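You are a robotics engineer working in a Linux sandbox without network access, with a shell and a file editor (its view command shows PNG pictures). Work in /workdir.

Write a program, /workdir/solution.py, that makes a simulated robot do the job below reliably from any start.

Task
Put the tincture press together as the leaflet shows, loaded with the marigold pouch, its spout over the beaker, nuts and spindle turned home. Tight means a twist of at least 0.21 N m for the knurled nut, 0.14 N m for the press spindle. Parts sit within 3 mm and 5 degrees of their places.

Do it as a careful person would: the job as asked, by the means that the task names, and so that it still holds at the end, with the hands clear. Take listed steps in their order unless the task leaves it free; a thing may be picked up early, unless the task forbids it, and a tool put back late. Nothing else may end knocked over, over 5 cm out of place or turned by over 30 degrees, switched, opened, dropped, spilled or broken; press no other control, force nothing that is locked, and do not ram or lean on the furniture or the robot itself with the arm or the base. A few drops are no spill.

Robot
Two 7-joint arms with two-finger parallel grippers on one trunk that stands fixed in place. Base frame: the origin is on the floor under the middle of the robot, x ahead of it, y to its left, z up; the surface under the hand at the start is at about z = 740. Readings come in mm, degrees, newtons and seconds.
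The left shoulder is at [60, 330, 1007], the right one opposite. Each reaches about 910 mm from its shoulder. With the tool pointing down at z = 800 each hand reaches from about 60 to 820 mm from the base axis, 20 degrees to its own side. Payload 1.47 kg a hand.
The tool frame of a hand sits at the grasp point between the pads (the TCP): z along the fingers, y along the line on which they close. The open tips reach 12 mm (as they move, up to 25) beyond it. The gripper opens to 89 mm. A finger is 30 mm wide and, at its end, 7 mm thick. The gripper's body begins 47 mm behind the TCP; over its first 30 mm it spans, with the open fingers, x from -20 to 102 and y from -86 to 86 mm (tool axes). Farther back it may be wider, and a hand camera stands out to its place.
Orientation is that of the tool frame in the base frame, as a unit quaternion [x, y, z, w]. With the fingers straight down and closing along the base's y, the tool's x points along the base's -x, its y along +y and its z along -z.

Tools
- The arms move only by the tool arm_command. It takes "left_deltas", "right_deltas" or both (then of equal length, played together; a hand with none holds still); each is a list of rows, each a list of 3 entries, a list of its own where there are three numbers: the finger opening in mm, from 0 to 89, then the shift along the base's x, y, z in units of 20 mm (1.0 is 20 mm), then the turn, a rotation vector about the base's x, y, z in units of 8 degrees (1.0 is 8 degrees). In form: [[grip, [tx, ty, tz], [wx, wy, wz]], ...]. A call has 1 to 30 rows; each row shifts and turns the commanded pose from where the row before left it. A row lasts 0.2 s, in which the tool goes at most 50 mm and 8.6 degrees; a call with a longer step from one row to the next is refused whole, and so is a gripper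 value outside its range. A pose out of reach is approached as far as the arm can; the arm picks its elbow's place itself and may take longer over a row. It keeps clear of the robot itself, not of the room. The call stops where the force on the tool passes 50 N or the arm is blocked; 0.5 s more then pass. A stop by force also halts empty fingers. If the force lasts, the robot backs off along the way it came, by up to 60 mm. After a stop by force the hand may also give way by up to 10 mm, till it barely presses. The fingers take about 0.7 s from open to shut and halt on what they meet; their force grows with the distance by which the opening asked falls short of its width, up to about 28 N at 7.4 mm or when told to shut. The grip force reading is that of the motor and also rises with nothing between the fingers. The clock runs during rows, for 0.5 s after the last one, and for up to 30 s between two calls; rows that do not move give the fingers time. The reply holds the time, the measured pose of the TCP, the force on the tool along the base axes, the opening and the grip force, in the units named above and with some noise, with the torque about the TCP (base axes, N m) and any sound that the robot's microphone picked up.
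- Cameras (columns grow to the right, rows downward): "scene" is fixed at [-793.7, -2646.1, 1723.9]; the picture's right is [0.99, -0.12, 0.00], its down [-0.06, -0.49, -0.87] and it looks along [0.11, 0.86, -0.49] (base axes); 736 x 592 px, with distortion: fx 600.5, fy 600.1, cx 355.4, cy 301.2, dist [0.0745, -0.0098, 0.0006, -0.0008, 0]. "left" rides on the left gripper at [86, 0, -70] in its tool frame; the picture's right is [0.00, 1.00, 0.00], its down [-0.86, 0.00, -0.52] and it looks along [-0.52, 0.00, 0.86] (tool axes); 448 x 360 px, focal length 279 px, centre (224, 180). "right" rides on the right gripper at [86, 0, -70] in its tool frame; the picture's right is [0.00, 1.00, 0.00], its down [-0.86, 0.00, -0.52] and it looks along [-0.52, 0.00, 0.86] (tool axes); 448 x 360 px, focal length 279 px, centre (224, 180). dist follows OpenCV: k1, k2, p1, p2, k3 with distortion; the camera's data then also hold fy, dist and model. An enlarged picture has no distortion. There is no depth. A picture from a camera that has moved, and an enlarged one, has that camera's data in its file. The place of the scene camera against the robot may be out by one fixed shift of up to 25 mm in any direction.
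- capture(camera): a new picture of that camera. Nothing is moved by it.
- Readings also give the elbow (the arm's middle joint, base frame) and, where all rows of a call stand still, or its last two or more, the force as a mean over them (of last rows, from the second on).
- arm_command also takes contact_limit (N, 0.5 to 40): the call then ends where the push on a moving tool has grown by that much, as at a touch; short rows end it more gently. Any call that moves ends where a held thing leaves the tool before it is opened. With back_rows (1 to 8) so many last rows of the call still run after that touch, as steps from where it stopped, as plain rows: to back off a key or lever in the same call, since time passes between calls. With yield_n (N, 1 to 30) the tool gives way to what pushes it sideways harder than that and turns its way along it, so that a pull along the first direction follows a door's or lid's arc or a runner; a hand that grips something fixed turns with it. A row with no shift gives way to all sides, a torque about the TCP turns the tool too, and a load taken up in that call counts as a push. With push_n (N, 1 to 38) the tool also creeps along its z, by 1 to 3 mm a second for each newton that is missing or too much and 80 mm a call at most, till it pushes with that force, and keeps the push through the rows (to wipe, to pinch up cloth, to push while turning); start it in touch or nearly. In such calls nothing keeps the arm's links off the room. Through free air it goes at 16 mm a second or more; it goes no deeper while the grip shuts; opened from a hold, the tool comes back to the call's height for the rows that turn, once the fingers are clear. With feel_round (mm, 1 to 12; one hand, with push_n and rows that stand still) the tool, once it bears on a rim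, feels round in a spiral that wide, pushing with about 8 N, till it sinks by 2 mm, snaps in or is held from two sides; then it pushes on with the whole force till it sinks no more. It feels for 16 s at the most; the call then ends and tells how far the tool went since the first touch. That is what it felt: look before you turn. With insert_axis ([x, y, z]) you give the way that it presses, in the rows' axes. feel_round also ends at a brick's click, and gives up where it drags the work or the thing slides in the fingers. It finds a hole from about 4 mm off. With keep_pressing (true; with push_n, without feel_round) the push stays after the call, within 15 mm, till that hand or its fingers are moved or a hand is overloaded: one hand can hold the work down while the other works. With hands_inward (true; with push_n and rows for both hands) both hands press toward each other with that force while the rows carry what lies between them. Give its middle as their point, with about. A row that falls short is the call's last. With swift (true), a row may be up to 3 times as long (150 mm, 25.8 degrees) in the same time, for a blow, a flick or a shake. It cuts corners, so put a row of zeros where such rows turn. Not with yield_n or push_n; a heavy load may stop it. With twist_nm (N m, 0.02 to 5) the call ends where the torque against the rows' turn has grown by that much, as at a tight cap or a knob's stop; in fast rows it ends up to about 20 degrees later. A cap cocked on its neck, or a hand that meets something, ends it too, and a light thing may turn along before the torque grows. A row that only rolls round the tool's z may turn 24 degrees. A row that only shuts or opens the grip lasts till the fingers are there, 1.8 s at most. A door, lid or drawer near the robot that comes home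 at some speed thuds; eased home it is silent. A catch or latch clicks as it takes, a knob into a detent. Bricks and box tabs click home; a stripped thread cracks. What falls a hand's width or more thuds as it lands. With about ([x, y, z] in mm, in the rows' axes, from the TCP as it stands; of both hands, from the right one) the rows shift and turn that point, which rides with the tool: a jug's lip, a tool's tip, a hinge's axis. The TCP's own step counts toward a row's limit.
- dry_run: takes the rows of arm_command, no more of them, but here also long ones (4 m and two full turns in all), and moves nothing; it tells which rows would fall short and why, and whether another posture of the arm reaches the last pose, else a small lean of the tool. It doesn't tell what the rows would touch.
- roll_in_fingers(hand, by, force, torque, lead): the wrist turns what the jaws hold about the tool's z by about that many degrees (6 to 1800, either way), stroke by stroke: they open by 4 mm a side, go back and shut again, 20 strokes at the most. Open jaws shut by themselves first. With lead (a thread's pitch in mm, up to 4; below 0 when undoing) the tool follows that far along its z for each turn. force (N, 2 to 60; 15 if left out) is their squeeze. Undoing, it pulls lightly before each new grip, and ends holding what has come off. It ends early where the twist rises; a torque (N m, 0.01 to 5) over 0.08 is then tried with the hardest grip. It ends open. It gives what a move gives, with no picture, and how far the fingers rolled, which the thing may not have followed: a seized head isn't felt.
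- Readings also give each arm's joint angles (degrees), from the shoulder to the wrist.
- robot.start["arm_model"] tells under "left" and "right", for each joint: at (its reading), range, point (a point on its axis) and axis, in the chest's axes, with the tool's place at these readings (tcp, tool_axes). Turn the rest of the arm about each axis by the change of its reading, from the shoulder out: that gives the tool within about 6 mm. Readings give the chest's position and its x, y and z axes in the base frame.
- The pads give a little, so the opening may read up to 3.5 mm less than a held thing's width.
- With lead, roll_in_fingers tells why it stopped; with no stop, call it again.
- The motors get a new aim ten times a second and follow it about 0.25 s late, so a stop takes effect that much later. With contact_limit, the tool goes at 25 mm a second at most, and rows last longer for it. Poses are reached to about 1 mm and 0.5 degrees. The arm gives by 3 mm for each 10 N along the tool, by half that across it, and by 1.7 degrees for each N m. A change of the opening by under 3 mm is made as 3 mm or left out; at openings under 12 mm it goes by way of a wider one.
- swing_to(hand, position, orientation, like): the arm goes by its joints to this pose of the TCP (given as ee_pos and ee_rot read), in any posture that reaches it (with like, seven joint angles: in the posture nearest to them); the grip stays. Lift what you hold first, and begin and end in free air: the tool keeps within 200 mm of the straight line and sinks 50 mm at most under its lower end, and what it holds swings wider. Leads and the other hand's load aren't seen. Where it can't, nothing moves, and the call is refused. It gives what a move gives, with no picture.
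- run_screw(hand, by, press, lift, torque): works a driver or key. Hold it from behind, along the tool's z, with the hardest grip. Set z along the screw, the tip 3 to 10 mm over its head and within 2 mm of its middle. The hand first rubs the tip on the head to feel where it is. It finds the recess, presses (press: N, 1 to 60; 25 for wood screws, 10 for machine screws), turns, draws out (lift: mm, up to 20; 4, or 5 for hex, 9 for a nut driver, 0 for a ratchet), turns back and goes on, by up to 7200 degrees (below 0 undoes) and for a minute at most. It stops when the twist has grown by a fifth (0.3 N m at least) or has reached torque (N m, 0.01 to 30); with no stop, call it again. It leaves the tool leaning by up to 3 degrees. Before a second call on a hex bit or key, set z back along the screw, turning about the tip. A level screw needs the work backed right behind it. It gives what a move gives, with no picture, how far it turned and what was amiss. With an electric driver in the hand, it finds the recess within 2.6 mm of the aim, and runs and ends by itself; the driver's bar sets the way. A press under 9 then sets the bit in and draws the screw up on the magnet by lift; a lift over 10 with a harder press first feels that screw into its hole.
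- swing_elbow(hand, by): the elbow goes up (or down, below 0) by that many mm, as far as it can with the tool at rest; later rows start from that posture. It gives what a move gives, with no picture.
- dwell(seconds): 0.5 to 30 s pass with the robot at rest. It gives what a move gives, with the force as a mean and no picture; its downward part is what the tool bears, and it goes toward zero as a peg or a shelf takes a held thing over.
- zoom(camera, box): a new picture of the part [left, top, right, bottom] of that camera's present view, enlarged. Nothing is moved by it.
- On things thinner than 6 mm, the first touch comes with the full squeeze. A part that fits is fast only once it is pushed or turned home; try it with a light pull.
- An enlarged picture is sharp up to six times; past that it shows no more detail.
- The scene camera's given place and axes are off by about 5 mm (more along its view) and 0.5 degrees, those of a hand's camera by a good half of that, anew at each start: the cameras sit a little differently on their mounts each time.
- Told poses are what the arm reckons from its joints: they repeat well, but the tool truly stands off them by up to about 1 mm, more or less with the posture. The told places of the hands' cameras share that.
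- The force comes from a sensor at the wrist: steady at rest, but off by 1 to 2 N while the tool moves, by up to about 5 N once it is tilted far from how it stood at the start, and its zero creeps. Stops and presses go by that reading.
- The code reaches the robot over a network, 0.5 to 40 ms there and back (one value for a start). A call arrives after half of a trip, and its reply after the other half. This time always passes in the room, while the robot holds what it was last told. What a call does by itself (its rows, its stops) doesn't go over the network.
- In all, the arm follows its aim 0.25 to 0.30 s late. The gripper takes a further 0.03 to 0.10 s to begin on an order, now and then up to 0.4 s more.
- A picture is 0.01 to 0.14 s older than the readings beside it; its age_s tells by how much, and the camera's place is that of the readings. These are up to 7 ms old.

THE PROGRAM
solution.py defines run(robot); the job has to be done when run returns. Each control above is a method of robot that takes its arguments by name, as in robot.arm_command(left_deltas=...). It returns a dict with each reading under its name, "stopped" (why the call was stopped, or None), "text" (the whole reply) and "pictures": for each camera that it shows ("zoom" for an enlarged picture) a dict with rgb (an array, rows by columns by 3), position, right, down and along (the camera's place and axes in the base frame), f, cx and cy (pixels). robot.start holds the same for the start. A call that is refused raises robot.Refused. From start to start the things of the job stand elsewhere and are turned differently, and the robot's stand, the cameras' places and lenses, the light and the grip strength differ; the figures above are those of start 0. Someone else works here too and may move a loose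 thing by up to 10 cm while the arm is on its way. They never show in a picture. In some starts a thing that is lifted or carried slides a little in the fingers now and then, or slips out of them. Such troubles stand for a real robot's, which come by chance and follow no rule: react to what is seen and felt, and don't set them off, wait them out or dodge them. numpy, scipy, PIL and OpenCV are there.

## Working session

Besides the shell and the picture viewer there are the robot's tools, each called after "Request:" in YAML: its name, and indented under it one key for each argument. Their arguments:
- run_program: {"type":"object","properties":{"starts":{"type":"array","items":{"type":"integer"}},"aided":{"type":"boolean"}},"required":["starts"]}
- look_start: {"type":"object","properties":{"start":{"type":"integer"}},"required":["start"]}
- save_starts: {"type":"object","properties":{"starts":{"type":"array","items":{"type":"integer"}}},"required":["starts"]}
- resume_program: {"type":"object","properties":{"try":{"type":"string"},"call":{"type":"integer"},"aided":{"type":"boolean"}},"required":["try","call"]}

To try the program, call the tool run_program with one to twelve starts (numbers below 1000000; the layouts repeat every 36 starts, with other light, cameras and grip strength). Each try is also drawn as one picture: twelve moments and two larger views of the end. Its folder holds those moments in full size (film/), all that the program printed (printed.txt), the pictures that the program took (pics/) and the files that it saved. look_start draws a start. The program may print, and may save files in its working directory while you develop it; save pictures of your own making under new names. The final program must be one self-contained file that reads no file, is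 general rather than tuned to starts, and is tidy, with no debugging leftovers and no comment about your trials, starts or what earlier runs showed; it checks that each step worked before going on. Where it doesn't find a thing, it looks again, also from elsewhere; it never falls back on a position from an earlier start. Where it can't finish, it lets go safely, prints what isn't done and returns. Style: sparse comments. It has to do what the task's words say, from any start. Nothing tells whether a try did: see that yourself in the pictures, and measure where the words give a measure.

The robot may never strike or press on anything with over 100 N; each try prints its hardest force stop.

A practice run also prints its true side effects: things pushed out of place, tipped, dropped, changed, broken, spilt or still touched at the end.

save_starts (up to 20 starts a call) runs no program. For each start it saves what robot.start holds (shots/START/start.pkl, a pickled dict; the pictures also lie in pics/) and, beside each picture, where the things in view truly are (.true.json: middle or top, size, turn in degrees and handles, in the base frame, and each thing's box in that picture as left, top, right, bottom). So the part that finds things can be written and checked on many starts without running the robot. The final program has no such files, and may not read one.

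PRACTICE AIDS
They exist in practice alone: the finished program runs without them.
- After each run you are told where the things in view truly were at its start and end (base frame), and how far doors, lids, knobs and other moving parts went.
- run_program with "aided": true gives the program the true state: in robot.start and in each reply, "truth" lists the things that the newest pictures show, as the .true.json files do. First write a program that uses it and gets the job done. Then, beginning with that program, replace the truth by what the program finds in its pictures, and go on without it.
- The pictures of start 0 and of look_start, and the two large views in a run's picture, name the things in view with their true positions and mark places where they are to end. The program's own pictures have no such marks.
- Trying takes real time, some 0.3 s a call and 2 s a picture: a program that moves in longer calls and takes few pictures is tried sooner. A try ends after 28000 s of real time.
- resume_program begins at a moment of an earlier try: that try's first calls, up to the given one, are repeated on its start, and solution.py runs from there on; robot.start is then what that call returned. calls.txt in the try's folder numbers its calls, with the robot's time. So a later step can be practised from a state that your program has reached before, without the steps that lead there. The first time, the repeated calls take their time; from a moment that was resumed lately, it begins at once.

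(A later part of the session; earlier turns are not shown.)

```bash
cd /workdir && cat src/e_arm.py src/f_plan.py
```

```text
# ---------------------------------------------------------------- the arms

REACH = 644  # from the shoulder to the wrist


class Arm:
    def __init__(self, robot, hand):
        self.robot, self.hand = robot, hand
        self.side = 1 if hand == "left" else -1
        self.shoulder = np.add(robot.start["chest position"], robot.start["arm_model"][hand]["point"][1])
        self.mount, self.table_tint = np.eye(4), np.zeros(2)
        self.opening, self.load, self.width, self.grasp, self.source = 89.0, None, None, None, None
        self.rest = tool_pose((340, 410 * self.side, 1130), 0, 20)
        self.read(robot.start)
        self.aim, self.free_force, self.free_torque = self.tool, self.force, self.torque
        first = robot.start["pictures"][hand]
        self.camera, self.focal = inverse(self.tool) @ told_camera(first), first["f"]
        self.frame = np.array(first["rgb"].shape[1::-1])

    def read(self, reply):
        self.tool = pose(reply[self.hand + "_ee_pos"], Rotation.from_quat(reply[self.hand + "_ee_rot"]).as_rotvec(degrees=True))
        self.force = np.array(reply.get(self.hand + "_mean force", reply[self.hand + "_contact_force"]))
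        self.torque = np.array(reply[self.hand + "_wrist_torque"])
        self.gap, self.joints, self.stopped = reply[self.hand + "_finger_gap"], reply[self.hand + "_joint angles"], reply["stopped"]
        if self.load:
            self.load.place = self.tool @ self.grasp

    def rows(self, poses):
        """The rows that lead through the poses, in the tenths of a mm that the arm counts in."""
        shifts = np.diff(np.round([T[:3, 3] for T in poses], 1), axis=0) / 20
        return [[self.opening, shift.tolist(), (turn_between(*pair) / 8).tolist()]
                for shift, pair in zip(shifts, itertools.pairwise(poses))]

    def play(self, poses, **options):
        """Commands these poses one after the other; False if the arm stopped on the way."""
        aims = [self.aim]
        for T in poses:
            last = aims[-1]
            shift, turn = (T - last)[:3, 3], turn_between(last, T)
            count = int(max(length(shift) / 48, length(turn) / 8.4)) + 1
            aims += [pose(k / count * shift) @ turned(last, k / count * turn, last[:3, 3]) for k in range(1, count + 1)]
        rows = self.rows(aims)
        for first in range(0, len(rows), 30):
            self.read(self.robot.arm_command(**{self.hand + "_deltas": rows[first:first + 30]}, **options))
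            if self.stopped:
                self.aim = self.tool
                if "row's line" in self.stopped:
                    way = unit((aims[-1] - aims[0])[:3, 3])
                    self.aim = pose(way * (way @ (self.tool - aims[0])[:3, 3])) @ aims[0]
                break
        else:
            self.aim = aims[-1]
        if self.load and not self.holds(self.width):
            part, self.load = self.load, None
            raise Lost(f"the {part.kind.name} slipped from the fingers")
        return not self.stopped

    def can_follow(self, poses):
        rows = self.rows([self.aim, *poses[::-1][::1 + len(poses) // 30][::-1]])
        reply = self.robot.dry_run(**{self.hand + "_deltas": rows})
        log("DRY", reply["text"]) if "fall short" in reply["text"] else None  # DEV
        return "fall short" not in reply["text"]

    def move(self, poses):
        """Goes through poses that should be free, and comes to rest."""
        arrived = self.play([*poses, poses[-1]])
        miss, twist = (self.tool - self.aim)[:3, 3], turn_between(self.aim, self.tool)
        log("MISS", miss, twist) if length(miss) > 1.6 or length(twist) > 0.9 else None  # DEV
        # The tool moves in steps of 1 mm and 0.6 degrees; a miss of more than half a step means that the aim is off.
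        self.aim = pose(miss - np.clip(miss, -0.6, 0.6)) @ turned(self.aim, twist - np.clip(twist, -0.35, 0.35), self.aim[:3, 3])
        if not arrived or length(miss) > 5:
            raise Trouble(f"the {self.hand} arm was stopped on its way")

    def settle(self, T, point):
        """Goes to T, and then by whole steps till this point of the tool frame is as near its place as it can be."""
        self.move([T])
        for _ in range(3):
            miss = apply(T, point) - apply(self.tool, point)
            self.move([pose(np.round(miss)) @ self.tool])
            if np.abs(apply(T, point) - apply(self.tool, point))[:2].max() < 0.65:
                return

    def probe(self, rise, limit, gently=(0, 0)):
        """Goes up or down till it feels limit newtons, at a creep over so many mm at the start and the end; True at a touch."""
        steps, distance = [0.0], abs(rise)
        while steps[-1] < distance:
            creep = steps[-1] < gently[0] or steps[-1] >= distance - gently[1]
            steps.append(min(steps[-1] + 1, distance) if creep else min(steps[-1] + 4.5, distance - gently[1]))
        if distance < 0.5 or self.play([raised(self.aim, np.sign(rise) * step) for step in steps[1:]], contact_limit=limit):
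            return False
        if "as much as was asked" not in self.stopped:
            raise Trouble(f"the {self.hand} arm was stopped on its way")
        return True

    def grip(self, opening):
        self.opening = float(np.clip(opening, 0, 89))
        self.play([self.aim])

    def tare(self):
        self.free_force, self.free_torque = self.force, self.torque

    def holds(self, width):
        return abs(self.gap - width) < 2.6 and "left the tool" not in (self.stopped or "")

    def swing(self, T):
        """Goes to T by the joints, into the plain elbow-up posture."""
        like = [-20, -50, 8, 140, 10, 60, -10]
        orientation = Rotation.from_matrix(T[:3, :3]).as_quat().tolist()
        self.read(self.robot.swing_to(hand=self.hand, position=T[:3, 3].tolist(), orientation=orientation, like=like))
        self.aim = self.tool

    def coordinates(self, T):
        """Position, yaw, tilt and roll, with the yaw counted on from the arm's own bearing as the wrist does."""
        (yaw, tilt, roll), out = tool_angles(T), bearing(T[:3, 3] - self.shoulder)
        return np.array([*T[:3, 3], out + wrap(yaw - out), tilt, roll])

    def posture(self, tools):
        """For each pose the room left to the joints' limits (about in mm, below 0 out of reach), the wrist and the elbow."""
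        tcp, z = tools[:, :3, 3], tools[:, :3, 2]
        out = unit((tcp - 247 * z - self.shoulder) * (1, 1, 0))
        forearm = out
        for _ in range(4):
            bend = unit(forearm - z * (forearm * z).sum(1)[:, None])
            bend *= np.sign((bend * np.cross(np.cross(out, UP), z)).sum(1))[:, None]
            wrist = tcp - 247 * z - 76 * bend
            far = length(wrist - self.shoulder)
            line = (wrist - self.shoulder) / far[:, None]
            under = unit(line * line[:, 2:] - UP)
            corner = np.arccos(np.clip((far ** 2 + 351.2 ** 2 - 297.7 ** 2) / (2 * 351.2 * far), -1, 1))[:, None]
            forearm = np.cos(corner + 0.222) * line + np.sin(corner + 0.222) * under
        elbow = wrist - 351.2 * (np.cos(corner) * line + np.sin(corner) * under)
        pitch = np.degrees(np.arctan2((forearm * bend).sum(1), (forearm * z).sum(1)))
        roll = np.degrees(np.arccos(np.clip((bend * tools[:, :3, 0]).sum(1), -1, 1)))
        room = np.min([REACH - far, far - 205, 3 * (pitch - 16), 3 * (160 - roll)], 0)
        return room, wrist, elbow

    def within_reach(self, tools):
        """The poses, drawn in toward the shoulder where they are too far out."""
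        for _ in range(4):
            out = self.posture(tools)[1] - self.shoulder
            tools = pose(-unit(out * (1, 1, 0)) * np.maximum(length(out) - REACH + 5, 0)[:, None]) @ tools
        return tools

    def capture(self):
        return Picture(self.robot.capture(camera=self.hand)["pictures"][self.hand], self)

    def zoom(self, box):
        return Picture(self.robot.zoom(camera=self.hand, box=[float(v) for v in box])["pictures"]["zoom"], self)

    def close_up(self, points):
        """An enlarged picture that holds these points."""
        local = apply(inverse(self.tool @ self.camera @ self.mount), points)
        pixels = self.frame / 2 + self.focal * local[:, :2] / np.maximum(local[:, 2:], 20)
        low, high = np.clip([pixels.min(0), pixels.max(0)], 0, self.frame)
        size = self.frame * np.clip(((high - low + 10) / self.frame).max(), 1 / 6, 1)
        corner = np.clip((low + high - size) / 2, 0, self.frame - size)
        return self.zoom([*corner, *(corner + size)]) if size[0] < self.frame[0] else self.capture()

    def overview(self):
        """The whole view at twice the size, pieced together from four enlarged quarters brought to one exposure."""
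        whole = self.capture()
        width, height = self.frame // 2
        corners = [(u, v) for v in (0, height) for u in (0, width)]
        quarters = [self.zoom([u, v, u + width, v + height]).rgb for u, v in corners]
        gains = [whole.rgb[v:v + height, u:u + width].mean() / rgb.mean() for (u, v), rgb in zip(corners, quarters)]
        quarters = [(rgb * gain / max(gains)).astype(np.uint8) for rgb, gain in zip(quarters, gains)]
        whole.rgb = np.vstack([np.hstack(quarters[:2]), np.hstack(quarters[2:])])
        whole.f, whole.centre = 2 * whole.f, 2 * whole.centre + 0.5
        return whole


# ---------------------------------------------------------------- room to move

def gaps(balls, prisms, give=0.0):
    """The distance from each ball (x, y, z, radius) to each upright prism, whose top is taken lower by give."""
    x, y, yaw, half_x, half_y, radius, bore, top = prisms.T.astype(np.float32)
    balls = balls.astype(np.float32)[..., None]
    dx, dy = balls[..., 0, :] - x, balls[..., 1, :] - y
    cos, sin = np.cos(np.radians(yaw)), np.sin(np.radians(yaw))
    across = np.hypot(np.maximum(abs(dx * cos + dy * sin) - half_x, 0), np.maximum(abs(dy * cos - dx * sin) - half_y, 0))
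    across = np.maximum(np.maximum(across - radius, bore - across), 0)
    return np.hypot(across, np.maximum(balls[..., 2, :] - top + give, 0)) - balls[..., 3, :]


def as_balls(points):
    return np.column_stack([points, np.zeros(len(points))])


def block(x0, x1, y0, y1, top):
    return [(x0 + x1) / 2, (y0 + y1) / 2, 0, abs(x1 - x0) / 2, abs(y1 - y0) / 2, 0, 0, top]


def clearance(arm, tools, balls, prisms, give=0.0):
    """For each pose and each prism near by, the least distance from the balls that the tool carries and from the forearm."""
    _, wrist, elbow = arm.posture(tools)
    links = wrist[:, None] + np.array([0, 0.25, 0.5])[:, None] * (elbow - wrist)[:, None]
    centres = np.concatenate([apply(tools, balls[:, :3]), links], 1)
    radii = np.broadcast_to(np.append(balls[:, 3], [60, 55, 55])[:, None], (*centres.shape[:2], 1))
    balls = np.concatenate([centres, radii], -1)
    near = gaps(balls[:, ::5].reshape(-1, 4), prisms).min(0) < 120
    near[0] = True
    return np.vstack([gaps(batch, prisms[near], give).min(1) for batch in np.array_split(balls, 1 + len(tools) // 40)])


def route(arm, goal, prisms):
    """Poses that lead up, across and down to the goal, as low as the prisms allow."""
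    balls = gripper_balls(max(arm.gap, arm.opening))
    if arm.load:
        balls = np.vstack([balls, as_balls(apply(arm.grasp, arm.load.shape.underside()))])
    start, end = arm.coordinates(arm.aim), arm.coordinates(goal)
    for height in np.arange(min(start[2], end[2]), 1220, 20):
        corners = np.array([start, start, end, end])
        corners[1:3, 2] = np.maximum(corners[1:3, 2], height)
        legs = [np.linspace(a, b, 1 + int(np.ceil(max(length((b - a)[:3]) / 44, length((b - a)[3:]) / 7.8))))
                for a, b in itertools.pairwise(corners)]
        path, across = np.vstack(legs), np.repeat([False, True, False], [len(leg) for leg in legs])
        tools = arm.within_reach(tool_pose(path[:, :3], *path[:, 3:].T))
        drawn_in = length(tools[:, :3, 3] - path[:, :3]) > 3
        free = clearance(arm, tools, balls, prisms).min(1)
        aloft = apply(tools[across], balls[:, :3])[..., 2].min() > TABLE + 80
        if aloft and free[across].min() > 18 and (free[drawn_in] > 8).all() and arm.posture(tools)[0].min() > -3:
            return list(tools[np.append(length(np.diff(path, axis=0)) > 0.01, True)])
    raise Trouble(f"the {arm.hand} arm has no free way")


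# ---------------------------------------------------------------- choosing a hold

Grip = collections.namedtuple("Grip", "width holds costs")
PLAY = 16  # by which the fingers are wider than a part when they come down round it
TILTS = (-20, -10, 0, 5, 10, 15, 20, 25, 30, 36, 42)


def pinch(width, low, ways, tilts=TILTS, gain=4):
    """The poses of the tool, in a part's frame, that hold it about the axis of each way (a pose and its cost)."""
    holds, costs = [], []
    for tilt in tilts:
        # The pads' lower corner stays at the height low, and the axis crosses their end up to gain higher.
        inset = np.clip(gain / np.tan(np.radians(max(abs(tilt), 1))), gain + 1, 15) * (1 if tilt >= 0 else -1)
        hold = tool_pose((-inset, 0, low), 0, tilt) @ pose((15 * np.sign(inset), 0, -finger_reach(width)))
        holds += [way @ hold for way, _ in ways]
        costs += [cost + (tilt / 10) ** 2 * (2 if tilt < 0 else 1) for _, cost in ways]
    return Grip(width, np.array(holds), np.array(costs))


@functools.cache
def grips_of(kind):
    """The ways to grip a kind; only the first is sure enough to mount it."""
    if kind is PAN:
        ways = [(spin(angle) @ pose((48.6, 0, 0)) @ spin(turn), 0) for angle in (0, 25, 50, 130, 150, -150, -130, -50, -25) for turn in (90, -90)]
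        grip = pinch(kind.width, kind.low, ways, (-10, -5, 0, 5, 10, 15))
        return [grip._replace(costs=grip.costs + [abs(tool_angles(hold)[1]) for hold in grip.holds])]
    if kind is BAR:
        sides = [(pose((0, along, 0)) @ spin(90), abs(along) / 3) for along in (0, -25, 25)]
        return [pinch(kind.width, kind.low, sides), pinch(23.7, 17.3, [(spin(angle), 20) for angle in range(0, 180, 20)], gain=1.5)]
    return [pinch(kind.width, kind.low, [(np.eye(4), 0)])]


def likenesses(kind):
    """The turns that leave a part of this kind as it was."""
    return spin(np.arange(0, 360, kind.period or 10))


def strain(arm, tools, gap, prisms, rise):
    """What each of these poses costs for being near things or near the end of the reach, also when raised by rise."""
    flat = tools.reshape(-1, 4, 4)
    room = np.minimum(arm.posture(flat)[0], arm.posture(raised(flat, rise))[0])
    turn = wrap(yaw_of(flat) - bearing(flat[:, :3, 3] - arm.shoulder))
    able = (room > 6) & (np.abs(turn) < 150) & (arm.side * flat[:, 1, 3] > -260)
    cost = np.full(len(flat), np.inf)
    if able.any():
        free = np.maximum(clearance(arm, flat[able], gripper_balls(gap), prisms, 4), 0.1)
        cramped = np.where(free.min(1) > 3.5, (300 / free ** 2).sum(1), np.inf)
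        cost[able] = cramped + 150 / (room[able] + 5) + (turn[able] / 80) ** 2
    return cost.reshape(tools.shape[:-2])


class Station:
    """A place where a part is taken or left, with the strain of each arm, hold and turn of the part there."""

    def __init__(self, arms, kind, grip, place, prisms, play=PLAY, rise=None):
        self.arms, self.grip, self.places = arms, grip, place @ likenesses(kind)
        tools = self.places @ grip.holds[:, None]
        self.costs = np.array([strain(arm, tools, grip.width + play, prisms, rise or kind.lift) for arm in arms])


Carry = collections.namedtuple("Carry", "cost arm width hold source target")


def best_carry(source, target):
    """The cheapest way to bring a part from one station to another."""
    total = source.costs.min(2) + target.costs.min(2) + source.grip.costs
    arm, hold = best = np.unravel_index(total.argmin(), total.shape)
    ends = [end.places[end.costs[best].argmin()] for end in (source, target)]
    return Carry(total[best], source.arms[arm], source.grip.width, source.grip.holds[hold], *ends)


def best_stroke(arms, part, prisms):
    """The arm, the starting pose and the clockwise sweep with which a threaded part is turned best."""
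    _, holds, costs = grips_of(part.kind)[0]
    tools = pose(part.at) @ spin(np.arange(360, 0, -10)) @ holds[:, None]
    first = worst = np.array([strain(arm, tools, part.kind.width + 10, prisms, 35) for arm in arms]) + costs[:, None]
    totals = []
    for steps in range(1, 22):
        worst = np.maximum(worst, np.roll(first, -steps, 2))
        totals.append(worst + 400 / steps)
    steps, arm, *start = np.unravel_index(np.argmin(totals), np.shape(totals))
    if np.isinf(np.min(totals)):
        raise Trouble(f"no arm can turn the {part.kind.name}")
    return arms[arm], tools[tuple(start)], 10 * (steps + 1)
```

```bash
cd /workdir && cat src/g_bench.py src/i_run.py; cat dev/hook.py dev/go.py
```

```text
# ---------------------------------------------------------------- the bench

class Bench:
    """What is known of the things on the table, and how the arms get about among them."""

    def __init__(self, robot):
        self.robot = robot
        self.arms = [Arm(robot, hand) for hand in ("left", "right")]
        self.press, self.loose = [], []
        self.fixtures = np.array([block(-100, 110, -280, 280, 1080)])
        self.free_table = np.zeros((0, 4))
        self.surveys = 0

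    def parts(self, but=None):
        return [part for part in self.press + self.loose if part is not but]

    def prisms(self, but=None):
        return np.vstack([self.fixtures, *(part.shape.prisms(part.place) for part in self.parts(but))])

    def missing(self):
        wanted = collections.Counter(step.kind for step in LEAFLET)
        wanted.subtract(part.kind for part in self.parts() + [arm.load for arm in self.arms if arm.load])
        return list(wanted.elements())

    def travel(self, arm, goal):
        path = route(arm, goal, self.prisms())
        if not arm.can_follow(path):
            arm.move(route(arm, tool_pose((*arm.aim[:2, 3], 1130), *tool_angles(arm.aim)), self.prisms()))
            arm.swing(arm.rest)
            path = route(arm, goal, self.prisms())
            if not arm.can_follow(path):
                raise Trouble(f"the {arm.hand} arm can't get there")
        arm.move(path)

    def park(self, arm):
        if length((arm.aim - arm.rest)[:3, 3]) > 5:
            self.travel(arm, arm.rest)
        if abs(arm.joints[2]) > 25:
            arm.swing(arm.rest)

    def go(self, arm, goal, afresh=False):
        """Brings one hand to the goal with the other out of the way; afresh, it first undoes a twisted posture."""
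        for other in self.arms:
            if other is not arm or (afresh and abs(arm.joints[2]) > 25):
                self.park(other)
        self.travel(arm, goal)

    def overviews(self):
        """Pictures of the whole table, from somewhat different places each time."""
        shift = 45 * heading(120 * self.surveys) * (self.surveys > 0)
        self.surveys += 1
        pictures = []
        for arm in self.arms:
            for x, y in ((410, 130), (690, 130), (690, 390), (410, 390)):
                self.go(arm, tool_pose(shift + (x, y * arm.side, 1130), 0, 31))
                pictures.append(arm.overview())
            arm.table_tint = table_tint(pictures[-4:])
        return pictures

    def finger_views(self, arm):
        views = []
        for gap, boxes in ((15, [(114, 183, 334, 360)]), (45, [(114, 183, 334, 360)]), (89, [(0, 206, 192, 360), (256, 206, 448, 360)])):
            arm.grip(gap)
            views += [arm.zoom(box) for box in boxes]
        return views

    def press_views(self, arm):
        """Close pictures of the base and its rods from above, with the hand turned two ways."""
        base, views = self.press[0], []
        out = bearing(base.at - arm.shoulder)
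        for yaw in (out - 60, out + 60):
            self.go(arm, tool_pose(base.at + 380 * UP - 38 * heading(yaw) - 20 * heading(out), yaw, 31))
            views.append(arm.close_up(apply(base.place, grid((-120, 56), (-104, 104), [14]))))
            views += [arm.close_up(apply(rod.place, grid((-12, 12), (-12, 12), (170, 212)))) for rod in self.press[1:]]
        return views

    def get_ready(self):
        """Calibrates the hand cameras, finds the press and its parts, and maps what else is in the way."""
        fingers = {}
        for arm in self.arms:
            arm.move([raised(arm.aim, max(0, 1100 - arm.aim[2, 3]))])
            arm.swing(arm.rest)
        for arm in self.arms:
            arm.move([tool_pose((410, 390 * arm.side, 1130), 0, 31)])
            fingers[arm] = self.finger_views(arm)
            calibrate(arm, fingers[arm])
        while not self.press:
            if self.surveys == 3:
                raise Trouble("the press base was not found")
            pictures = self.overviews()
            self.press = take_stock([BASE], pictures, [])
        self.press += [Part(ROD, self.press[0].place @ pose((*at, 0))) for at in RODS]
        for arm in self.arms[::-1]:
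            views = self.press_views(arm)
            search(self.press, views, [], flat_changes(6, 1, span(3, 1)), 1.0)
            agree = calibrate(arm, fingers[arm], self.press, views)
            log("calibrated", arm.hand, agree, vec(arm.mount), self.press[0].at, yaw_of(self.press[0].place))  # DEV
        self.survey(pictures)
        self.map_room(pictures)

    def survey(self, pictures=None):
        self.loose = []
        for _ in range(3):
            self.loose += take_stock(self.missing(), pictures or self.overviews(), self.parts())
            log("SURVEY missing", [kind.name for kind in self.missing()], "odd", odd_things())  # DEV
            if not self.missing():
                return
            pictures = None

    def map_room(self, pictures):
        """Adds the rack, the things behind the press and the side walls to the fixtures, and notes where the table is."""
        racks = [part.kind.rack.prisms(pose(part.at)) for part in self.loose if part.kind.rack]
        self.fixtures = np.vstack([self.fixtures, *racks])
        cells = plane(NEAR_CORNER, FAR_CORNER, TABLE, 5)
        bare = bare_table(cells, pictures)
        room = 5 * ndimage.distance_transform_edt(ndimage.binary_fill_holes(bare))
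        self.free_table = np.dstack([cells, room])[::8, ::8].reshape(-1, 4)
        strange = ~bare & (cells[..., 0] > self.press[0].at[0] + 60)
        strange[strange] = gaps(as_balls(cells[strange]), self.prisms()).min(1) > 15
        strange = ndimage.binary_opening(strange, np.ones((5, 5)))
        xs = np.where(strange, cells[..., 0], FAR_CORNER[0]).min(0)
        fronts, ys = np.minimum.reduceat(xs, np.arange(0, len(xs), 6)), cells[0, ::6, 1]
        # A long straight front is the leaflet's, which leans back; anything else may rise sheer.
        runs = np.cumsum(np.abs(np.diff(fronts, prepend=0)) > 12)
        leans = np.bincount(runs)[runs] > 8
        blocks = [block(front + back, front + 300, y - 5, y + 30, TABLE + height)
                  for front, y, leaning in zip(fronts, ys, leans)
                  for back, height in (((0, 50), (25, 120), (60, 200), (100, 290)) if leaning else ((0, 150), (60, 290)))]
        for side in (1, -1):
            y = side * max(540, *(side * part.at[1] + 160 for part in self.parts()))
            blocks.append(block(300, 1200, y, y + side * 100, 1000))
        self.fixtures = np.vstack([self.fixtures, blocks])




def run(robot):
    job, steps = Job(robot), list(LEAFLET)
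    try:
        job.get_ready()
        while steps:
            job.persist(job.fit, steps[0])
            if steps[0].pitch:
                job.persist(job.screw, steps[0])
            del steps[0]
        print("The press is put together.")
    except (Trouble, robot.Refused) as trouble:
        print(f"Stopped: {trouble}. Not done: {', '.join(step.kind.name for step in steps)}.")
    finally:
        job.clear_hands()
# ---- development hooks
import pickle as _pk, time as _tm
_LOG = open('log.txt', 'w'); _T0 = _tm.time(); _CLOCK = [0.0]; _N = [0]
np.set_printoptions(suppress=True, precision=2, linewidth=200)
def log(*a):
    print(f'[{_N[0]} {_CLOCK[0]:.0f}s rt{_tm.time() - _T0:.0f}]', *[round(float(x), 2) if isinstance(x, (float, np.floating)) else x for x in a], file=_LOG, flush=True)
LIMIT = 4500
class Spy:
    def __init__(s, robot): s.robot = robot; s.start = robot.start; s.Refused = robot.Refused; s.truth = robot.start.get('truth'); s.last = robot.start; _SPY.append(s); s.fill()
    def fill(s):
        if 'left' in s.start.get('pictures', {}) and 'arm_model' in s.start: return
        old = _pk.load(open('/workdir/shots/0/start.pkl', 'rb'))
        s.start = {**{k: v for k, v in old.items() if k != 'pictures'}, **s.start, 'pictures': {h: s.capture(camera=h)['pictures'][h] for h in ('left', 'right')}}
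    def __getattr__(s, name):
        def call(**kw):
            if _tm.time() - _T0 > LIMIT: raise RuntimeError('dev time limit')
            r = getattr(s.robot, name)(**kw); _N[0] += 1
            if 'clock' in r: _CLOCK[0] = r['clock']
            if r.get('truth'):
                s.truth = r['truth']
                for t in s.truth:
                    if t['tilt'] > 9 and t['name'] != 'leaflet': _ODD[t['name']] = (t['centre'], t['tilt'], t['yaw'])
            if 'left_elbow' in r: s.last = r
            if 'out of reach' in r['text']: log('REACH', [l for l in r['text'].split('\n') if 'out of reach' in l])
            if r.get('stopped') and 'as much as was asked' not in r['stopped']: log('STOP', r['stopped'][:110])
            for l in r['text'].split('\n'):
                if 'sound' in l or 'heard' in l or 'microphone' in l: log('SOUND', l)
            return r
        return call
_K = [0]; _ODD = {}
def odd_things():
    d = dict(_ODD); _ODD.clear(); return d
def truth_of(kind): return [(t["centre"], t["tilt"]) for t in _SPY[-1].truth or [] if kind.name in t["name"]]
def keep(p, tag, extra=None):
    _K[0] += 1
    if isinstance(extra, Part): extra = [extra]
    if isinstance(extra, list): extra = [(q.kind.name, q.place) for q in extra]
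    _pk.dump(dict(png=cv2.imencode('.png', p.rgb)[1], f=p.f, centre=p.centre, told=p.told, tool=p.tool, gap=p.gap0, hand=p.arm.hand,
                  mount=p.arm.mount, camera=p.arm.camera, extra=extra, tint=p.arm.table_tint, load=p.load and (p.load.kind.name, p.grasp)), open(f'k{_K[0]:03d}_{_N[0]}_{tag}.pkl', 'wb'))
_pinit = Picture.__init__
def _pi(s, data, arm): _pinit(s, data, arm); s.gap0 = arm.gap
Picture.__init__ = _pi
def vec(T): return np.r_[T[:3, 3], Rotation.from_matrix(T[:3, :3]).as_rotvec(degrees=True)]
_SPY = []
def off(part):
    L = [t for t in _SPY[-1].truth or [] if part.kind.name in t['name']]
    if not L: return ''
    t = min(L, key=lambda t: length(np.array(t['centre'][:2]) - part.at[:2]))
    at = np.array([*t['centre'][:2], t['foot_top_z'][0]]); yaw = t['yaw'] + 90 * (part.kind in (PAN, BAR))
    if part.kind is PAN: at = at + 10.3 * heading(yaw)
    return f"ERR {(part.at - at).round(1)} yaw {wrap(yaw_of(part.place) - yaw, part.kind.period) if part.kind.period else yaw:.1f} tilt {t['tilt']}/{lean_of(part.place):.1f} true {at.round(1)}"
def save_state(job, tag):
    S = dict(press=[(p.kind.name, p.place) for p in job.press], loose=[(p.kind.name, p.place) for p in job.loose], fixtures=job.fixtures, free_table=job.free_table, surveys=job.surveys,
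             arms=[dict(mount=a.mount, table_tint=a.table_tint, camera=a.camera, focal=a.focal, frame=a.frame, aim=a.aim, opening=a.opening, shoulder=a.shoulder, grasp=a.grasp, width=a.width, source=a.source, load=a.load and a.load.kind.name) for a in job.arms])
    _pk.dump(S, open(f'state_{tag}_{_N[0]}.pkl', 'wb'))
KINDS = {k.name: k for k in (BASE, ROD, HEAD, *(s.kind for s in LEAFLET))}
def load_state(job, f):
    S = _pk.load(open(f, 'rb'))
    job.press, job.loose = ([Part(KINDS[n], T) for n, T in S[k]] for k in ('press', 'loose'))
    job.fixtures, job.free_table, job.surveys = S['fixtures'], S['free_table'], S['surveys']
    for a, d in zip(job.arms, S['arms']):
        a.__dict__.update(d)
        if a.load: a.load = Part(KINDS[a.load], a.tool @ a.grasp)
import traceback
def run(robot):
    job = Job(Spy(robot))
    try:
        if RESUME: load_state(job, RESUME)
        else: job.get_ready()
        for k, step in enumerate(LEAFLET):
            if not FIRST <= k < STEPS: continue
            if not (RESUME and k == FIRST and SCREW_ONLY):
                save_state(job, k)
                job.persist(job.fit, step)
            if step.pitch:
                save_state(job, f'{k}s')
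                job.persist(job.screw, step)
        save_state(job, STEPS)
        for arm in job.arms: job.park(arm)
    except Exception:
        log('FAIL', traceback.format_exc())
    import resource; log('done', resource.getrusage(0).ru_maxrss // 1024, 'MB', _tm.process_time(), 's cpu')
STEPS = 13; FIRST = 0; RESUME = None; SCREW_ONLY = False
```

```bash
cd /workdir && cat src/h_job.py
```

```text
# ---------------------------------------------------------------- the job

HOVER = 65


def stood_back(tool):
    """The pose from which the camera looks nearly straight down on what was under the fingers."""
    return pose(-50 * heading(yaw_of(tool))) @ tool


class Thread:
    """A threaded part on its way home: where its axis is felt, how far it has to go and how hard it turns."""

    def __init__(self, step, part, home):
        self.step, self.part, self.pivot = step, part, np.array([*part.at[:2], home])
        self.to_go = self.length = step.sink / step.pitch * 360
        self.twists, self.passes, self.best = [], 0, 0.0

    def place(self, angle, ahead=0):
        """The part's pose, turned clockwise by angle, once it has gone on by so many more degrees."""
        return pose(self.pivot + max(self.to_go - ahead, 0) * self.step.pitch / 360 * UP, -angle * UP)

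    def done(self):
        # The pads slip over a knurl, and each slow pass draws it up a little more; the margin asked shrinks with them.
        return self.best > self.step.tight * max(1.3 - 0.04 * self.passes, 1) or self.passes > 24

    def feel(self, twist):
        self.twists.append(twist)
        self.best = max(self.best, np.mean(self.twists[-4:]))
        if sum(twist < 0.1 for twist in self.twists) > 9 or len(self.twists) > 90:
            self.passes += max(self.twists) > 0.15
            self.twists = []

    def stroke(self, arm, sweep):
        """Turns the gripped part clockwise, giving way to side forces and creeping wherever the twist rises."""
        hold, first = inverse(self.place(0)) @ arm.aim, yaw_of(arm.aim)
        angle, slack = 0.0, np.zeros(3)
        for _ in range(600):
            push = arm.force - arm.free_force
            twist = (arm.torque - arm.free_torque + np.cross(arm.tool[:3, 3] - self.pivot, push) / 1000)[2]
            log("  turn", self.to_go, angle, push, round(twist, 3), self.best, self.passes, arm.gap, self.pivot[:2], arm.tool[2, 3], bool(arm.stopped))  # DEV
            if self.twists:
                self.feel(twist)
            else:
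                ahead, across = heading(yaw_of(arm.aim)), heading(yaw_of(arm.aim) + 90)
                self.pivot += 0.08 * (push @ across) * across
                slack += apply(spin(angle), 0.08 * (push @ ahead) * ahead)
            rate, rows = (0.6, 1) if self.twists else (8, 9) if self.to_go > 200 else (1.2, 30)
            steps = [step for step in rate * np.arange(1, rows + 1) if angle + step < sweep + 0.1]
            if self.done() or not steps:
                break
            poses = [self.place(angle + step, step) @ pose(slack) @ hold for step in steps]
            if self.twists:
                arm.play(poses * 3)
            elif not arm.play(poses, twist_nm=0.1):
                self.twists = [0.0] * 4
            gone = wrap(first - angle - yaw_of(arm.aim))
            self.to_go, angle = self.to_go - gone, angle + gone
        self.twists, self.part.place = [], self.place(0)
        arm.grip(self.step.kind.width + 10)


class Job(Bench):
    thread = None

    def onto(self, step):
        return next(part for part in self.press if part.kind is step.onto)

    def seat(self, step):
        return self.onto(step).place @ pose(step.seat)

    def rise(self, step):
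        """How far above its seat a part is brought in."""
        return max(step.depth + 25, TABLE + ROD_TOP + 20 - self.seat(step)[2, 3])

    def guides(self, step):
        """The parts that lead the step's part to its seat."""
        if step.onto is not BASE or step.kind is BEAKER:
            return [self.onto(step)]
        return [rod for rod in self.press[1:3] if length((rod.place - self.seat(step))[:2, 3]) < 100]

    def plan(self, step):
        """The part to take and how to carry it to its seat, or to a place from which it can be carried there."""
        kind, grips, options = step.kind, grips_of(step.kind), []
        for part in [part for part in self.loose if part.kind is kind]:
            prisms = self.prisms(but=part)
            sources = [Station(self.arms, kind, grip, part.place, prisms) for grip in grips]
            target = Station(self.arms, kind, grips[0], self.seat(step), prisms, 9, self.rise(step))
            carry = best_carry(sources[0], target)
            options.append((carry.cost, part, carry, True))
            for place in self.free_places(part) if carry.cost > 120 and not kind.rack else []:
                between = [Station(self.arms, kind, grip, place, prisms) for grip in grips]
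                carry = min(map(best_carry, sources, between), key=lambda carry: carry.cost)
                options.append((carry.cost + best_carry(between[0], target).cost + 40, part, carry, False))
        if not options:
            raise Lost(f"no {kind.name} was found")
        cost, part, carry, direct = min(options, key=lambda option: option[0])
        log("PLAN", kind.name, "direct" if direct else "RELAY", cost, carry.arm.hand, carry.width, tool_angles(carry.source @ carry.hold), tool_angles(carry.target @ carry.hold), carry.source[:3, 3], carry.target[:3, 3])  # DEV
        if np.isinf(cost):
            raise Trouble(f"no arm can bring the {kind.name} to its place")
        return part, carry, direct

    def free_places(self, part):
        """Places on the bare table where the part could stand, not far from its way to the press."""
        prisms, underside = self.prisms(but=part), part.shape.underside()
        spots = self.free_table[self.free_table[:, 3] > length(underside[:, :2]).max() + 15, :3]
        spots = spots[np.argsort(length(spots - (part.at + self.press[0].at) / 2 + (100, 0, 0)))]
        places = (pose(spots)[:, None] @ spin(np.arange(0, part.kind.period or 1, 45))).reshape(-1, 4, 4)
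        free = (place for place in places if gaps(as_balls(apply(place, underside)), prisms).min() > 25)
        return list(itertools.islice(free, 0, 240, 3))

    def follow_press(self, pictures):
        """Makes sure that the press still stands where it did; returns the little by which the pictures shift it."""
        frame = [Part(part.kind, part.place) for part in self.press[:3]]
        score = locate(frame, pictures, self.press[3:] + self.loose)
        log("frame", score, vec(inverse(self.press[0].place) @ frame[0].place)); keep(pictures[0], "frame", frame + self.press[3:])  # DEV
        if score < 0.2:
            raise Lost("the press is not where it was")
        return frame[0].place @ inverse(self.press[0].place)

    def measure_seat(self, step, carry):
        """Goes through the carry's last stretch with the hand empty; returns the seat as that hand sees it."""
        arm, guides, radius = carry.arm, self.guides(step), max(step.kind.radius + 6, 16)
        over, entry = raised(carry.target, self.rise(step)) @ carry.hold, raised(self.seat(step), step.depth)
        turn, marks = inverse(self.seat(step)) @ carry.target, [apply(entry, grid((-radius, radius), (-radius, radius), (-20, 10)))]
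        stands = [stood_back(over)]
        if len(guides) > 1:
            marks = [apply(rod.place, grid((-12, 12), (-12, 12), (ROD_TOP - 20, ROD_TOP + 10))) for rod in guides]
            stands = [stood_back(pose((rod.at - over[:3, 3]) * (1, 1, 0)) @ over) for rod in guides]
        wholes, pictures = [], []
        for stand in stands:
            self.go(arm, stand, afresh=not pictures)
            arm.grip(step.kind.width + 9)
            wholes.append(arm.capture())
            pictures += [arm.close_up(mark) for mark in marks]
        shift = self.follow_press(wholes + pictures)
        for part in self.press:
            part.place = shift @ part.place
        self.go(arm, raised(self.seat(step) @ turn, step.depth + 25) @ carry.hold)
        pictures += [arm.close_up(mark) for mark in marks]
        seen, others = [Part(guide.kind, guide.place) for guide in guides], [part for part in self.parts() if part not in guides]
        score = min(locate([part], pictures, others, sag=1) for part in seen)
        before, after = (np.array([part.at for part in parts]) for parts in (guides, seen))
        swing = wrap(bearing(after[-1] - after[0]) - bearing(before[-1] - before[0]))
        seat = pose((after - before).mean(0)) @ self.seat(step) @ spin(swing) @ turn
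        if step.onto is HEAD:
            seat = seen[0].place @ turn
        log("seat", score, vec(inverse(self.seat(step)) @ seat @ inverse(turn)), seat[:3, 3], length(after[-1] - after[0]), off(seen[0])); [keep(p, "seat", seen + others) for p in pictures]  # DEV
        if score < 0.2:
            raise Lost(f"the seat of the {step.kind.name} is not where it was")
        return seat

    def take(self, part, carry):
        """Grips the part and lifts it; False if it stands so far off that the hold should be chosen anew."""
        arm, hold, kind, others = carry.arm, carry.hold, part.kind, self.parts(but=part)
        part.place, planned = carry.source, carry.source[:3, 3]
        self.go(arm, raised(part.place @ hold, HOVER), afresh=True)
        arm.grip(carry.width + PLAY)
        pictures = [arm.close_up(part.outline(12))]
        score = locate([part], pictures, others, 9)
        log("hover", kind.name, score, part.at - planned, off(part)); keep(pictures[0], "hover", part)  # DEV
        if score < 0.3:
            raise Lost(f"the {kind.name} is not where it was")
        if length(part.at - planned) > 7:
            return False
        arm.move([raised(part.place @ hold, 45)])
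        if arm.probe(-45, 3.5, (0, 3)):
            if arm.tool[2, 3] > (part.place @ hold)[2, 3] + 2:
                raise Lost(f"something is in the way at the {kind.name}")
            arm.move([raised(arm.aim, 1)])
        pictures.append(arm.close_up(part.outline(5)))
        seen = Part(kind, part.place)
        score = locate([seen], pictures[1:], others, 3)
        log("low", score, seen.at - part.at, off(seen)); keep(pictures[1], "low", seen)  # DEV
        if score < 0.25 or length(seen.at - part.at) > 3:
            raise Lost(f"the {kind.name} is not where it was")
        refine([part], pictures, others, (1, 1, 1, 0, 0, bool(kind.period)), (1.5, 1, 0.6, 0.5))
        arm.grip(kind.squeeze)
        grasp = inverse(hold)
        grasp[::2, 3] = apply(inverse(arm.tool), part.at)[::2]
        log("grip", arm.gap, self.robot.last[arm.hand + "_grasp_force"], arm.force, "grasp", (grasp - inverse(hold))[:3, 3], "y", apply(inverse(arm.tool), part.at)[1] - grasp[1, 3])  # DEV
        if not arm.holds(carry.width):
            arm.grip(carry.width + PLAY)
            raise Lost(f"the fingers missed the {kind.name}")
        self.loose.remove(part)
        arm.load, arm.width, arm.grasp, arm.source = part, carry.width, grasp, part.place
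        if arm.probe(kind.lift, 12):
            raise Trouble(f"the {kind.name} is stuck")
        self.check_load(arm)
        return True

    def check_load(self, arm):
        if locate_load(arm, [arm.close_up(arm.load.outline(8))]) < 0.25:
            raise Trouble(f"the {arm.load.kind.name} sits askew in the fingers")

    def let_go(self, arm):
        part, arm.load = arm.load, None
        # Eased off by steps, the pouch drops straight down.
        for play in {POUCH: (-5, -2, 1, 9), PAN: (15,)}.get(part.kind, (9,)):
            arm.grip(arm.width + play)
        return part

    def set_down(self, arm, place):
        """Stands the load on the table or in its rack."""
        kind = arm.load.kind
        self.go(arm, raised(place, kind.lift) @ inverse(arm.grasp))
        locate_load(arm, [arm.close_up(arm.load.outline(8))])
        if kind.rack:
            self.insert(arm, place, kind.rack.prisms(place)[:, -1].max() - place[2, 3])
        else:
            arm.move([raised(place, 25) @ inverse(arm.grasp)])
            arm.probe(-31, 3, (0, 12))
        part = self.let_go(arm)
        part.place = place
        self.loose.append(part)
        arm.move([raised(arm.aim, 45)])

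    def mount(self, arm, step, seat):
        """Carries the load to the press and brings it down on its seat."""
        def over_seat(height):
            return raised(seat, height) @ inverse(arm.grasp)

        self.go(arm, stood_back(over_seat(self.rise(step))))
        self.follow_press([arm.capture()])
        self.check_load(arm)
        self.go(arm, over_seat(self.rise(step)))
        if self.rise(step) > step.depth + 25:
            if arm.probe(step.depth + 25 - self.rise(step), 5):
                raise Trouble(f"something is in the way of the {step.kind.name}")
            self.check_load(arm)
        self.insert(arm, seat, step.depth)

    def insert(self, arm, seat, depth):
        """Brings the load down on the seat; where it stands on a rim or jams, it tries again a little to the side."""
        taps = sorted((tap for tap in grid(span(3, 1), span(3, 1)) if tap.sum() % 2 == 0), key=length)
        for tap in taps[:13]:
            arm.settle(pose((*tap, depth + 5)) @ seat @ inverse(arm.grasp), apply(arm.grasp, (0, 0, 0)))
            arm.tare()
            log("  entry", tap, vec(inverse(raised(seat, depth + 5)) @ arm.load.place), off(arm.load))  # DEV
            if self.lower(arm, seat, depth):
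                return
            if arm.probe(seat[2, 3] + depth + 15 - arm.load.at[2], 12):
                break
            self.check_load(arm)
        raise Trouble(f"the {arm.load.kind.name} did not go down to its seat")

    def lower(self, arm, seat, depth):
        """Lowers the load, giving way where it rubs; False if it does not reach the seat."""
        def height():
            return arm.load.at[2] - seat[2, 3]

        limit, given, stalls = 3.0, np.zeros(3), 0
        for _ in range(16):
            before = height()
            arm.probe(-height() - 3, limit, (max(height() - depth + 4, 2), 7))
            log("  down", height(), arm.force - arm.free_force, (arm.load.at - seat[:3, 3])[:2])  # DEV
            if height() < min(4, depth / 2):
                return True
            stalls, on_rim = (stalls + 1) * (before - height() < 2), height() > depth - 2.5
            arm.play([raised(arm.aim, -1)] * 3)
            push = arm.force - arm.free_force
            log("  stall", height(), push, arm.torque - arm.free_torque)  # DEV
            if stalls > 3:
                break
            if length(push[:2]) > max(1.2, 0.5 * push[2]) and length(given) < 3:
                way = np.round(unit(push * (1, 1, 0)))
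                given += way
                arm.play([pose(way + UP) @ arm.aim] * 2)
            elif push[2] > 0.6 and on_rim:
                break
            elif push[2] > 0.6:
                limit = min(limit + 1.5, 9)
                arm.play([raised(arm.aim, 2)] * 2)
        return False

    def leave(self, arm, step, seat):
        """Opens, rises and checks that the part sits where it should, if need be from a second side."""
        part, home, pictures = self.let_go(arm), raised(seat, -step.sink), []
        arm.move(list(arm.within_reach(np.array([raised(arm.aim, height) for height in (30, HOVER)]))))
        for stand in (None, stood_back(raised(arm.aim, 40))):
            if stand is not None:
                self.go(arm, stand)
            part.place = home
            pictures.append(arm.close_up(part.outline(8)))
            score = locate([part], pictures, self.parts(), 3, len(pictures) - 1)
            log("LEFT", part.kind.name, score, vec(inverse(home) @ part.place), off(part)); keep(pictures[-1], "left", [part, *self.press])  # DEV
            if score > 0.3 and length(part.at - home[:3, 3]) < 4.5:
                return self.press.append(part)
        raise Lost(f"the {part.kind.name} does not sit in its place")

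    def fit(self, step):
        """Puts the step's part in its place; a threaded one stays in the hand."""
        if step.onto is HEAD:
            self.find_head()
        for _ in range(6):
            part, carry, direct = self.plan(step)
            seat = self.measure_seat(step, carry) if direct else None
            if not self.take(part, carry):
                continue
            if direct:
                self.mount(carry.arm, step, seat)
                return None if step.pitch else self.leave(carry.arm, step, seat)
            self.set_down(carry.arm, carry.target)
        raise Trouble(f"the {step.kind.name} could not be taken")

    def start_thread(self, arm, step):
        """Gives the part that has just been set on its thread a first turn before letting go of it."""
        part, arm.load = arm.load, None
        self.thread = Thread(step, part, self.seat(step)[2, 3] - step.sink)
        tools = np.array([turned(arm.aim, -angle * UP, part.at) for angle in range(10, 190, 10)])
        free = np.isfinite(strain(arm, tools, part.kind.width + 10, self.prisms(), 35))
        self.press.append(part)
        self.thread.stroke(arm, 10 * np.argmin([*free, False]))
        arm.move([raised(arm.aim, 35)])

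    def screw(self, step):
        """Turns the part that was fitted last clockwise, stroke by stroke, till it is tight."""
        for arm in self.arms:
            if arm.load:
                self.start_thread(arm, step)
        thread, part, kind = self.thread, self.press[-1], step.kind
        arm, start, sweep = best_stroke(self.arms, Part(kind, pose(thread.pivot)), self.prisms(but=part))
        hold = pose(-thread.pivot) @ start
        self.go(arm, raised(thread.place(0) @ hold, 35), afresh=True)
        arm.grip(kind.width + 10)
        seen, pictures = Part(kind, thread.place(0)), [arm.close_up(part.outline(12))]
        score, first = locate([seen], pictures, self.parts(but=part), 6), 0
        lean = seen.at - thread.place(0)[:3, 3]
        log("SCREW", arm.hand, tool_angles(start), sweep, score, lean, off(seen)); keep(pictures[0], "screw", [seen, *self.press[:-1]])  # DEV
        if score < 0.25:
            raise Trouble(f"the {kind.name} does not sit on its thread")
        if length(lean) < 3.5:
            thread.pivot += lean
        else:
            # Fingers that close along the lean set it upright.
            first = min(range(0, sweep, 10), key=lambda angle: abs(lean @ heading(yaw_of(start) - angle)))
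            arm.grip(kind.width + 20)
        self.go(arm, raised(thread.place(first) @ hold, 30))
        if arm.probe(-30, 4):
            raise Trouble(f"the fingers can't get round the {kind.name}")
        for _ in range(120):
            arm.tare()
            arm.grip(0)
            if not arm.holds(kind.width):
                raise Trouble(f"the fingers missed the {kind.name}")
            thread.stroke(arm, sweep - first)
            if thread.done():
                log("TIGHT", kind.name, thread.best, thread.passes, thread.to_go)  # DEV
                return arm.move([raised(arm.aim, 35)])
            if thread.to_go < -600 and not thread.passes:
                thread.to_go = thread.length
                break
            back, first = (yaw_of(start) - yaw_of(arm.aim) + 30) % 360 - 30, 0
            arm.move([thread.place(angle) @ hold for angle in np.linspace(back, 0, 2 + int(abs(back) / 8.3))[1:]])
        raise Trouble(f"the {kind.name} does not get tight")

    def find_head(self):
        """Measures how the square on top of the spindle is turned."""
        self.press = [part for part in self.press if part.kind is not HEAD]
        spindle = next(part for part in self.press if part.kind is SPINDLE)
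        head, arm, pictures = Part(HEAD, raised(spindle.place, 99)), min(self.arms, key=lambda arm: arm.aim[2, 3]), []
        out = bearing(head.at - arm.shoulder)
        for yaw in (out - 70, out + 70):
            self.go(arm, tool_pose(head.at + 75 * UP - 25 * heading(yaw), yaw, 15))
            pictures.append(arm.close_up(head.outline(12)))
        locate([spindle], pictures, self.parts(), sag=1)
        head.place = raised(spindle.place, 99)
        face(head, pictures, 0.4)
        refine([head], pictures, self.parts(), (0.3, 0.3, 0.3, 0, 0, 3), (0.8, 0.5, 0.4))
        log("HEAD", rating([head], pictures, self.parts()), yaw_of(head.place), off(spindle)); [keep(p, "head", [spindle, head]) for p in pictures]  # DEV
        self.press.append(head)

    def withdraw(self, arm):
        """Frees a hand: it rises slowly till it is clear, and puts back what it holds."""
        if not arm.load:
            arm.grip(max(arm.opening, arm.gap + 8 * (arm.opening < arm.gap - 1)))
        lowest = arm.load.at[2] if arm.load else arm.tool[2, 3] - 25
        at_press = length((arm.tool[:3, 3] - self.press[0].at)[:2]) < 130
        if arm.probe(max(0, (TABLE + ROD_TOP + 20 if at_press else TABLE + 60) - lowest), 12) and arm.load:
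            self.loose.append(self.let_go(arm))
            return self.withdraw(arm)
        if arm.load:
            self.set_down(arm, arm.source)

    def persist(self, action, step):
        """Does the action; after trouble it frees the hands, looks anew if need be, and begins again."""
        trouble = None
        for _ in range(6):
            try:
                if trouble:
                    for arm in self.arms:
                        self.withdraw(arm)
                    if isinstance(trouble, Lost):
                        self.survey()
                return action(step)
            except (Trouble, self.robot.Refused) as new:
                log("TROUBLE", repr(new), [a.tool[:3, 3] for a in self.arms], truth_of(step.kind))  # DEV
                trouble = new
        raise trouble

    def clear_hands(self):
        for arm in self.arms:
            try:
                if self.press:
                    self.withdraw(arm)
                self.park(arm)
            except (Trouble, self.robot.Refused) as trouble:
                print(f"The {arm.hand} hand is not put away: {trouble}")
```

```bash
cd /workdir; cat dev/L.sh; cat view.py dev/view.py 2>/dev/null; cat dev/t10.py; ls runs | tail -40; df -h /workdir
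```

```text
#!/bin/bash
# L.sh RUN FROMCALL TOCALL [grep pattern]
sed -E 's/ +/ /g; s/ rt[0-9]+//; s/\[ /[/g; s/ \]/]/g' /workdir/runs/$1/log.txt | awk -v a=$2 -v b=$3 '{n=substr($1,2)+0; if (n>=a && n<=b) print}' | grep -E "${4:-.}" | cut -c1-${W:-150}
from lib import *
KINDS = {k.name: k for k in (BASE, ROD, HEAD, *(s.kind for s in LEAFLET))}
def getk(f,arm=None):
    p=kept(f,arm); d=pickle.load(open(f,'rb'))
    p.parts=[Part(KINDS[n],T) for n,T in (p.extra or [])]
    if d.get('load'):
        n,g=d['load']; same=[q for q in p.parts if q.kind.name==n and length(q.at-(p.tool@g)[:3,3])<15]
        p.load,p.grasp=(same[0] if same else Part(KINDS[n],p.tool@g)),g
    return p
if __name__=='__main__':
    ims=[]
    for k in sys.argv[3:]:
        for f in sorted(glob.glob(f'/workdir/runs/{sys.argv[1]}/k{k}*.pkl')):
            p=getk(f); up=float(sys.argv[2])
            im=overlay(p,p.edges_of(p.parts)[0],up=up) if p.parts else p.rgb.copy()
            cv2.putText(im,f.split('/')[-1][:-4],(4,14),0,.5,(255,255,0),1); ims.append(im)
    tile(ims,'/tmp/a.png')
from lib import *
import types
KINDS = {k.name: k for k in (BASE, ROD, HEAD, *(s.kind for s in LEAFLET))}
def load(f, s=0):
    job=Job(types.SimpleNamespace(start=pickle.load(open(f'/workdir/shots/{s}/start.pkl','rb'))))
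    S=pickle.load(open(glob.glob(f)[0],'rb'))
    job.press, job.loose = ([Part(KINDS[n], T) for n, T in S[k]] for k in ('press', 'loose'))
    job.fixtures, job.free_table, job.surveys = S['fixtures'], S['free_table'], S['surveys']
    for a, d in zip(job.arms, S['arms']): a.__dict__.update(d)
    return job
if __name__=='__main__':
    job=load('/workdir/runs/036_start119/state_10_*')
    F=job.fixtures; print(F[(F[:,1]<-120)&(F[:,1]>-330)&(F[:,0]>800)][:,[0,1,3,4,7]]@np.eye(5)-0)
    print([(round(f[0]-f[3]),round(f[1]),round(f[7])) for f in F[6:] if f[7]<900 and f[7]!=860])
025_start37
025_start39
025_start41
025_start45
025_start49
025_start50
026_start0
026_start4
027_start0
028_start0
029_start72
029_start73
029_start75
029_start76
029_start77
029_start78
030_start75
031_start75
032_start75
033_start75
034_start75
034_start77
034_start78
035_start75
035_start77
035_start78
036_start110
036_start115
036_start116
036_start118
036_start119
036_start126
036_start130
036_start141
037_start115
037_start118
037_start119
037_start126
037_start76
037_start77
Filesystem      Size  Used Avail Use% Mounted on
/dev/vda        252G  5.0G   77G   7% /
```

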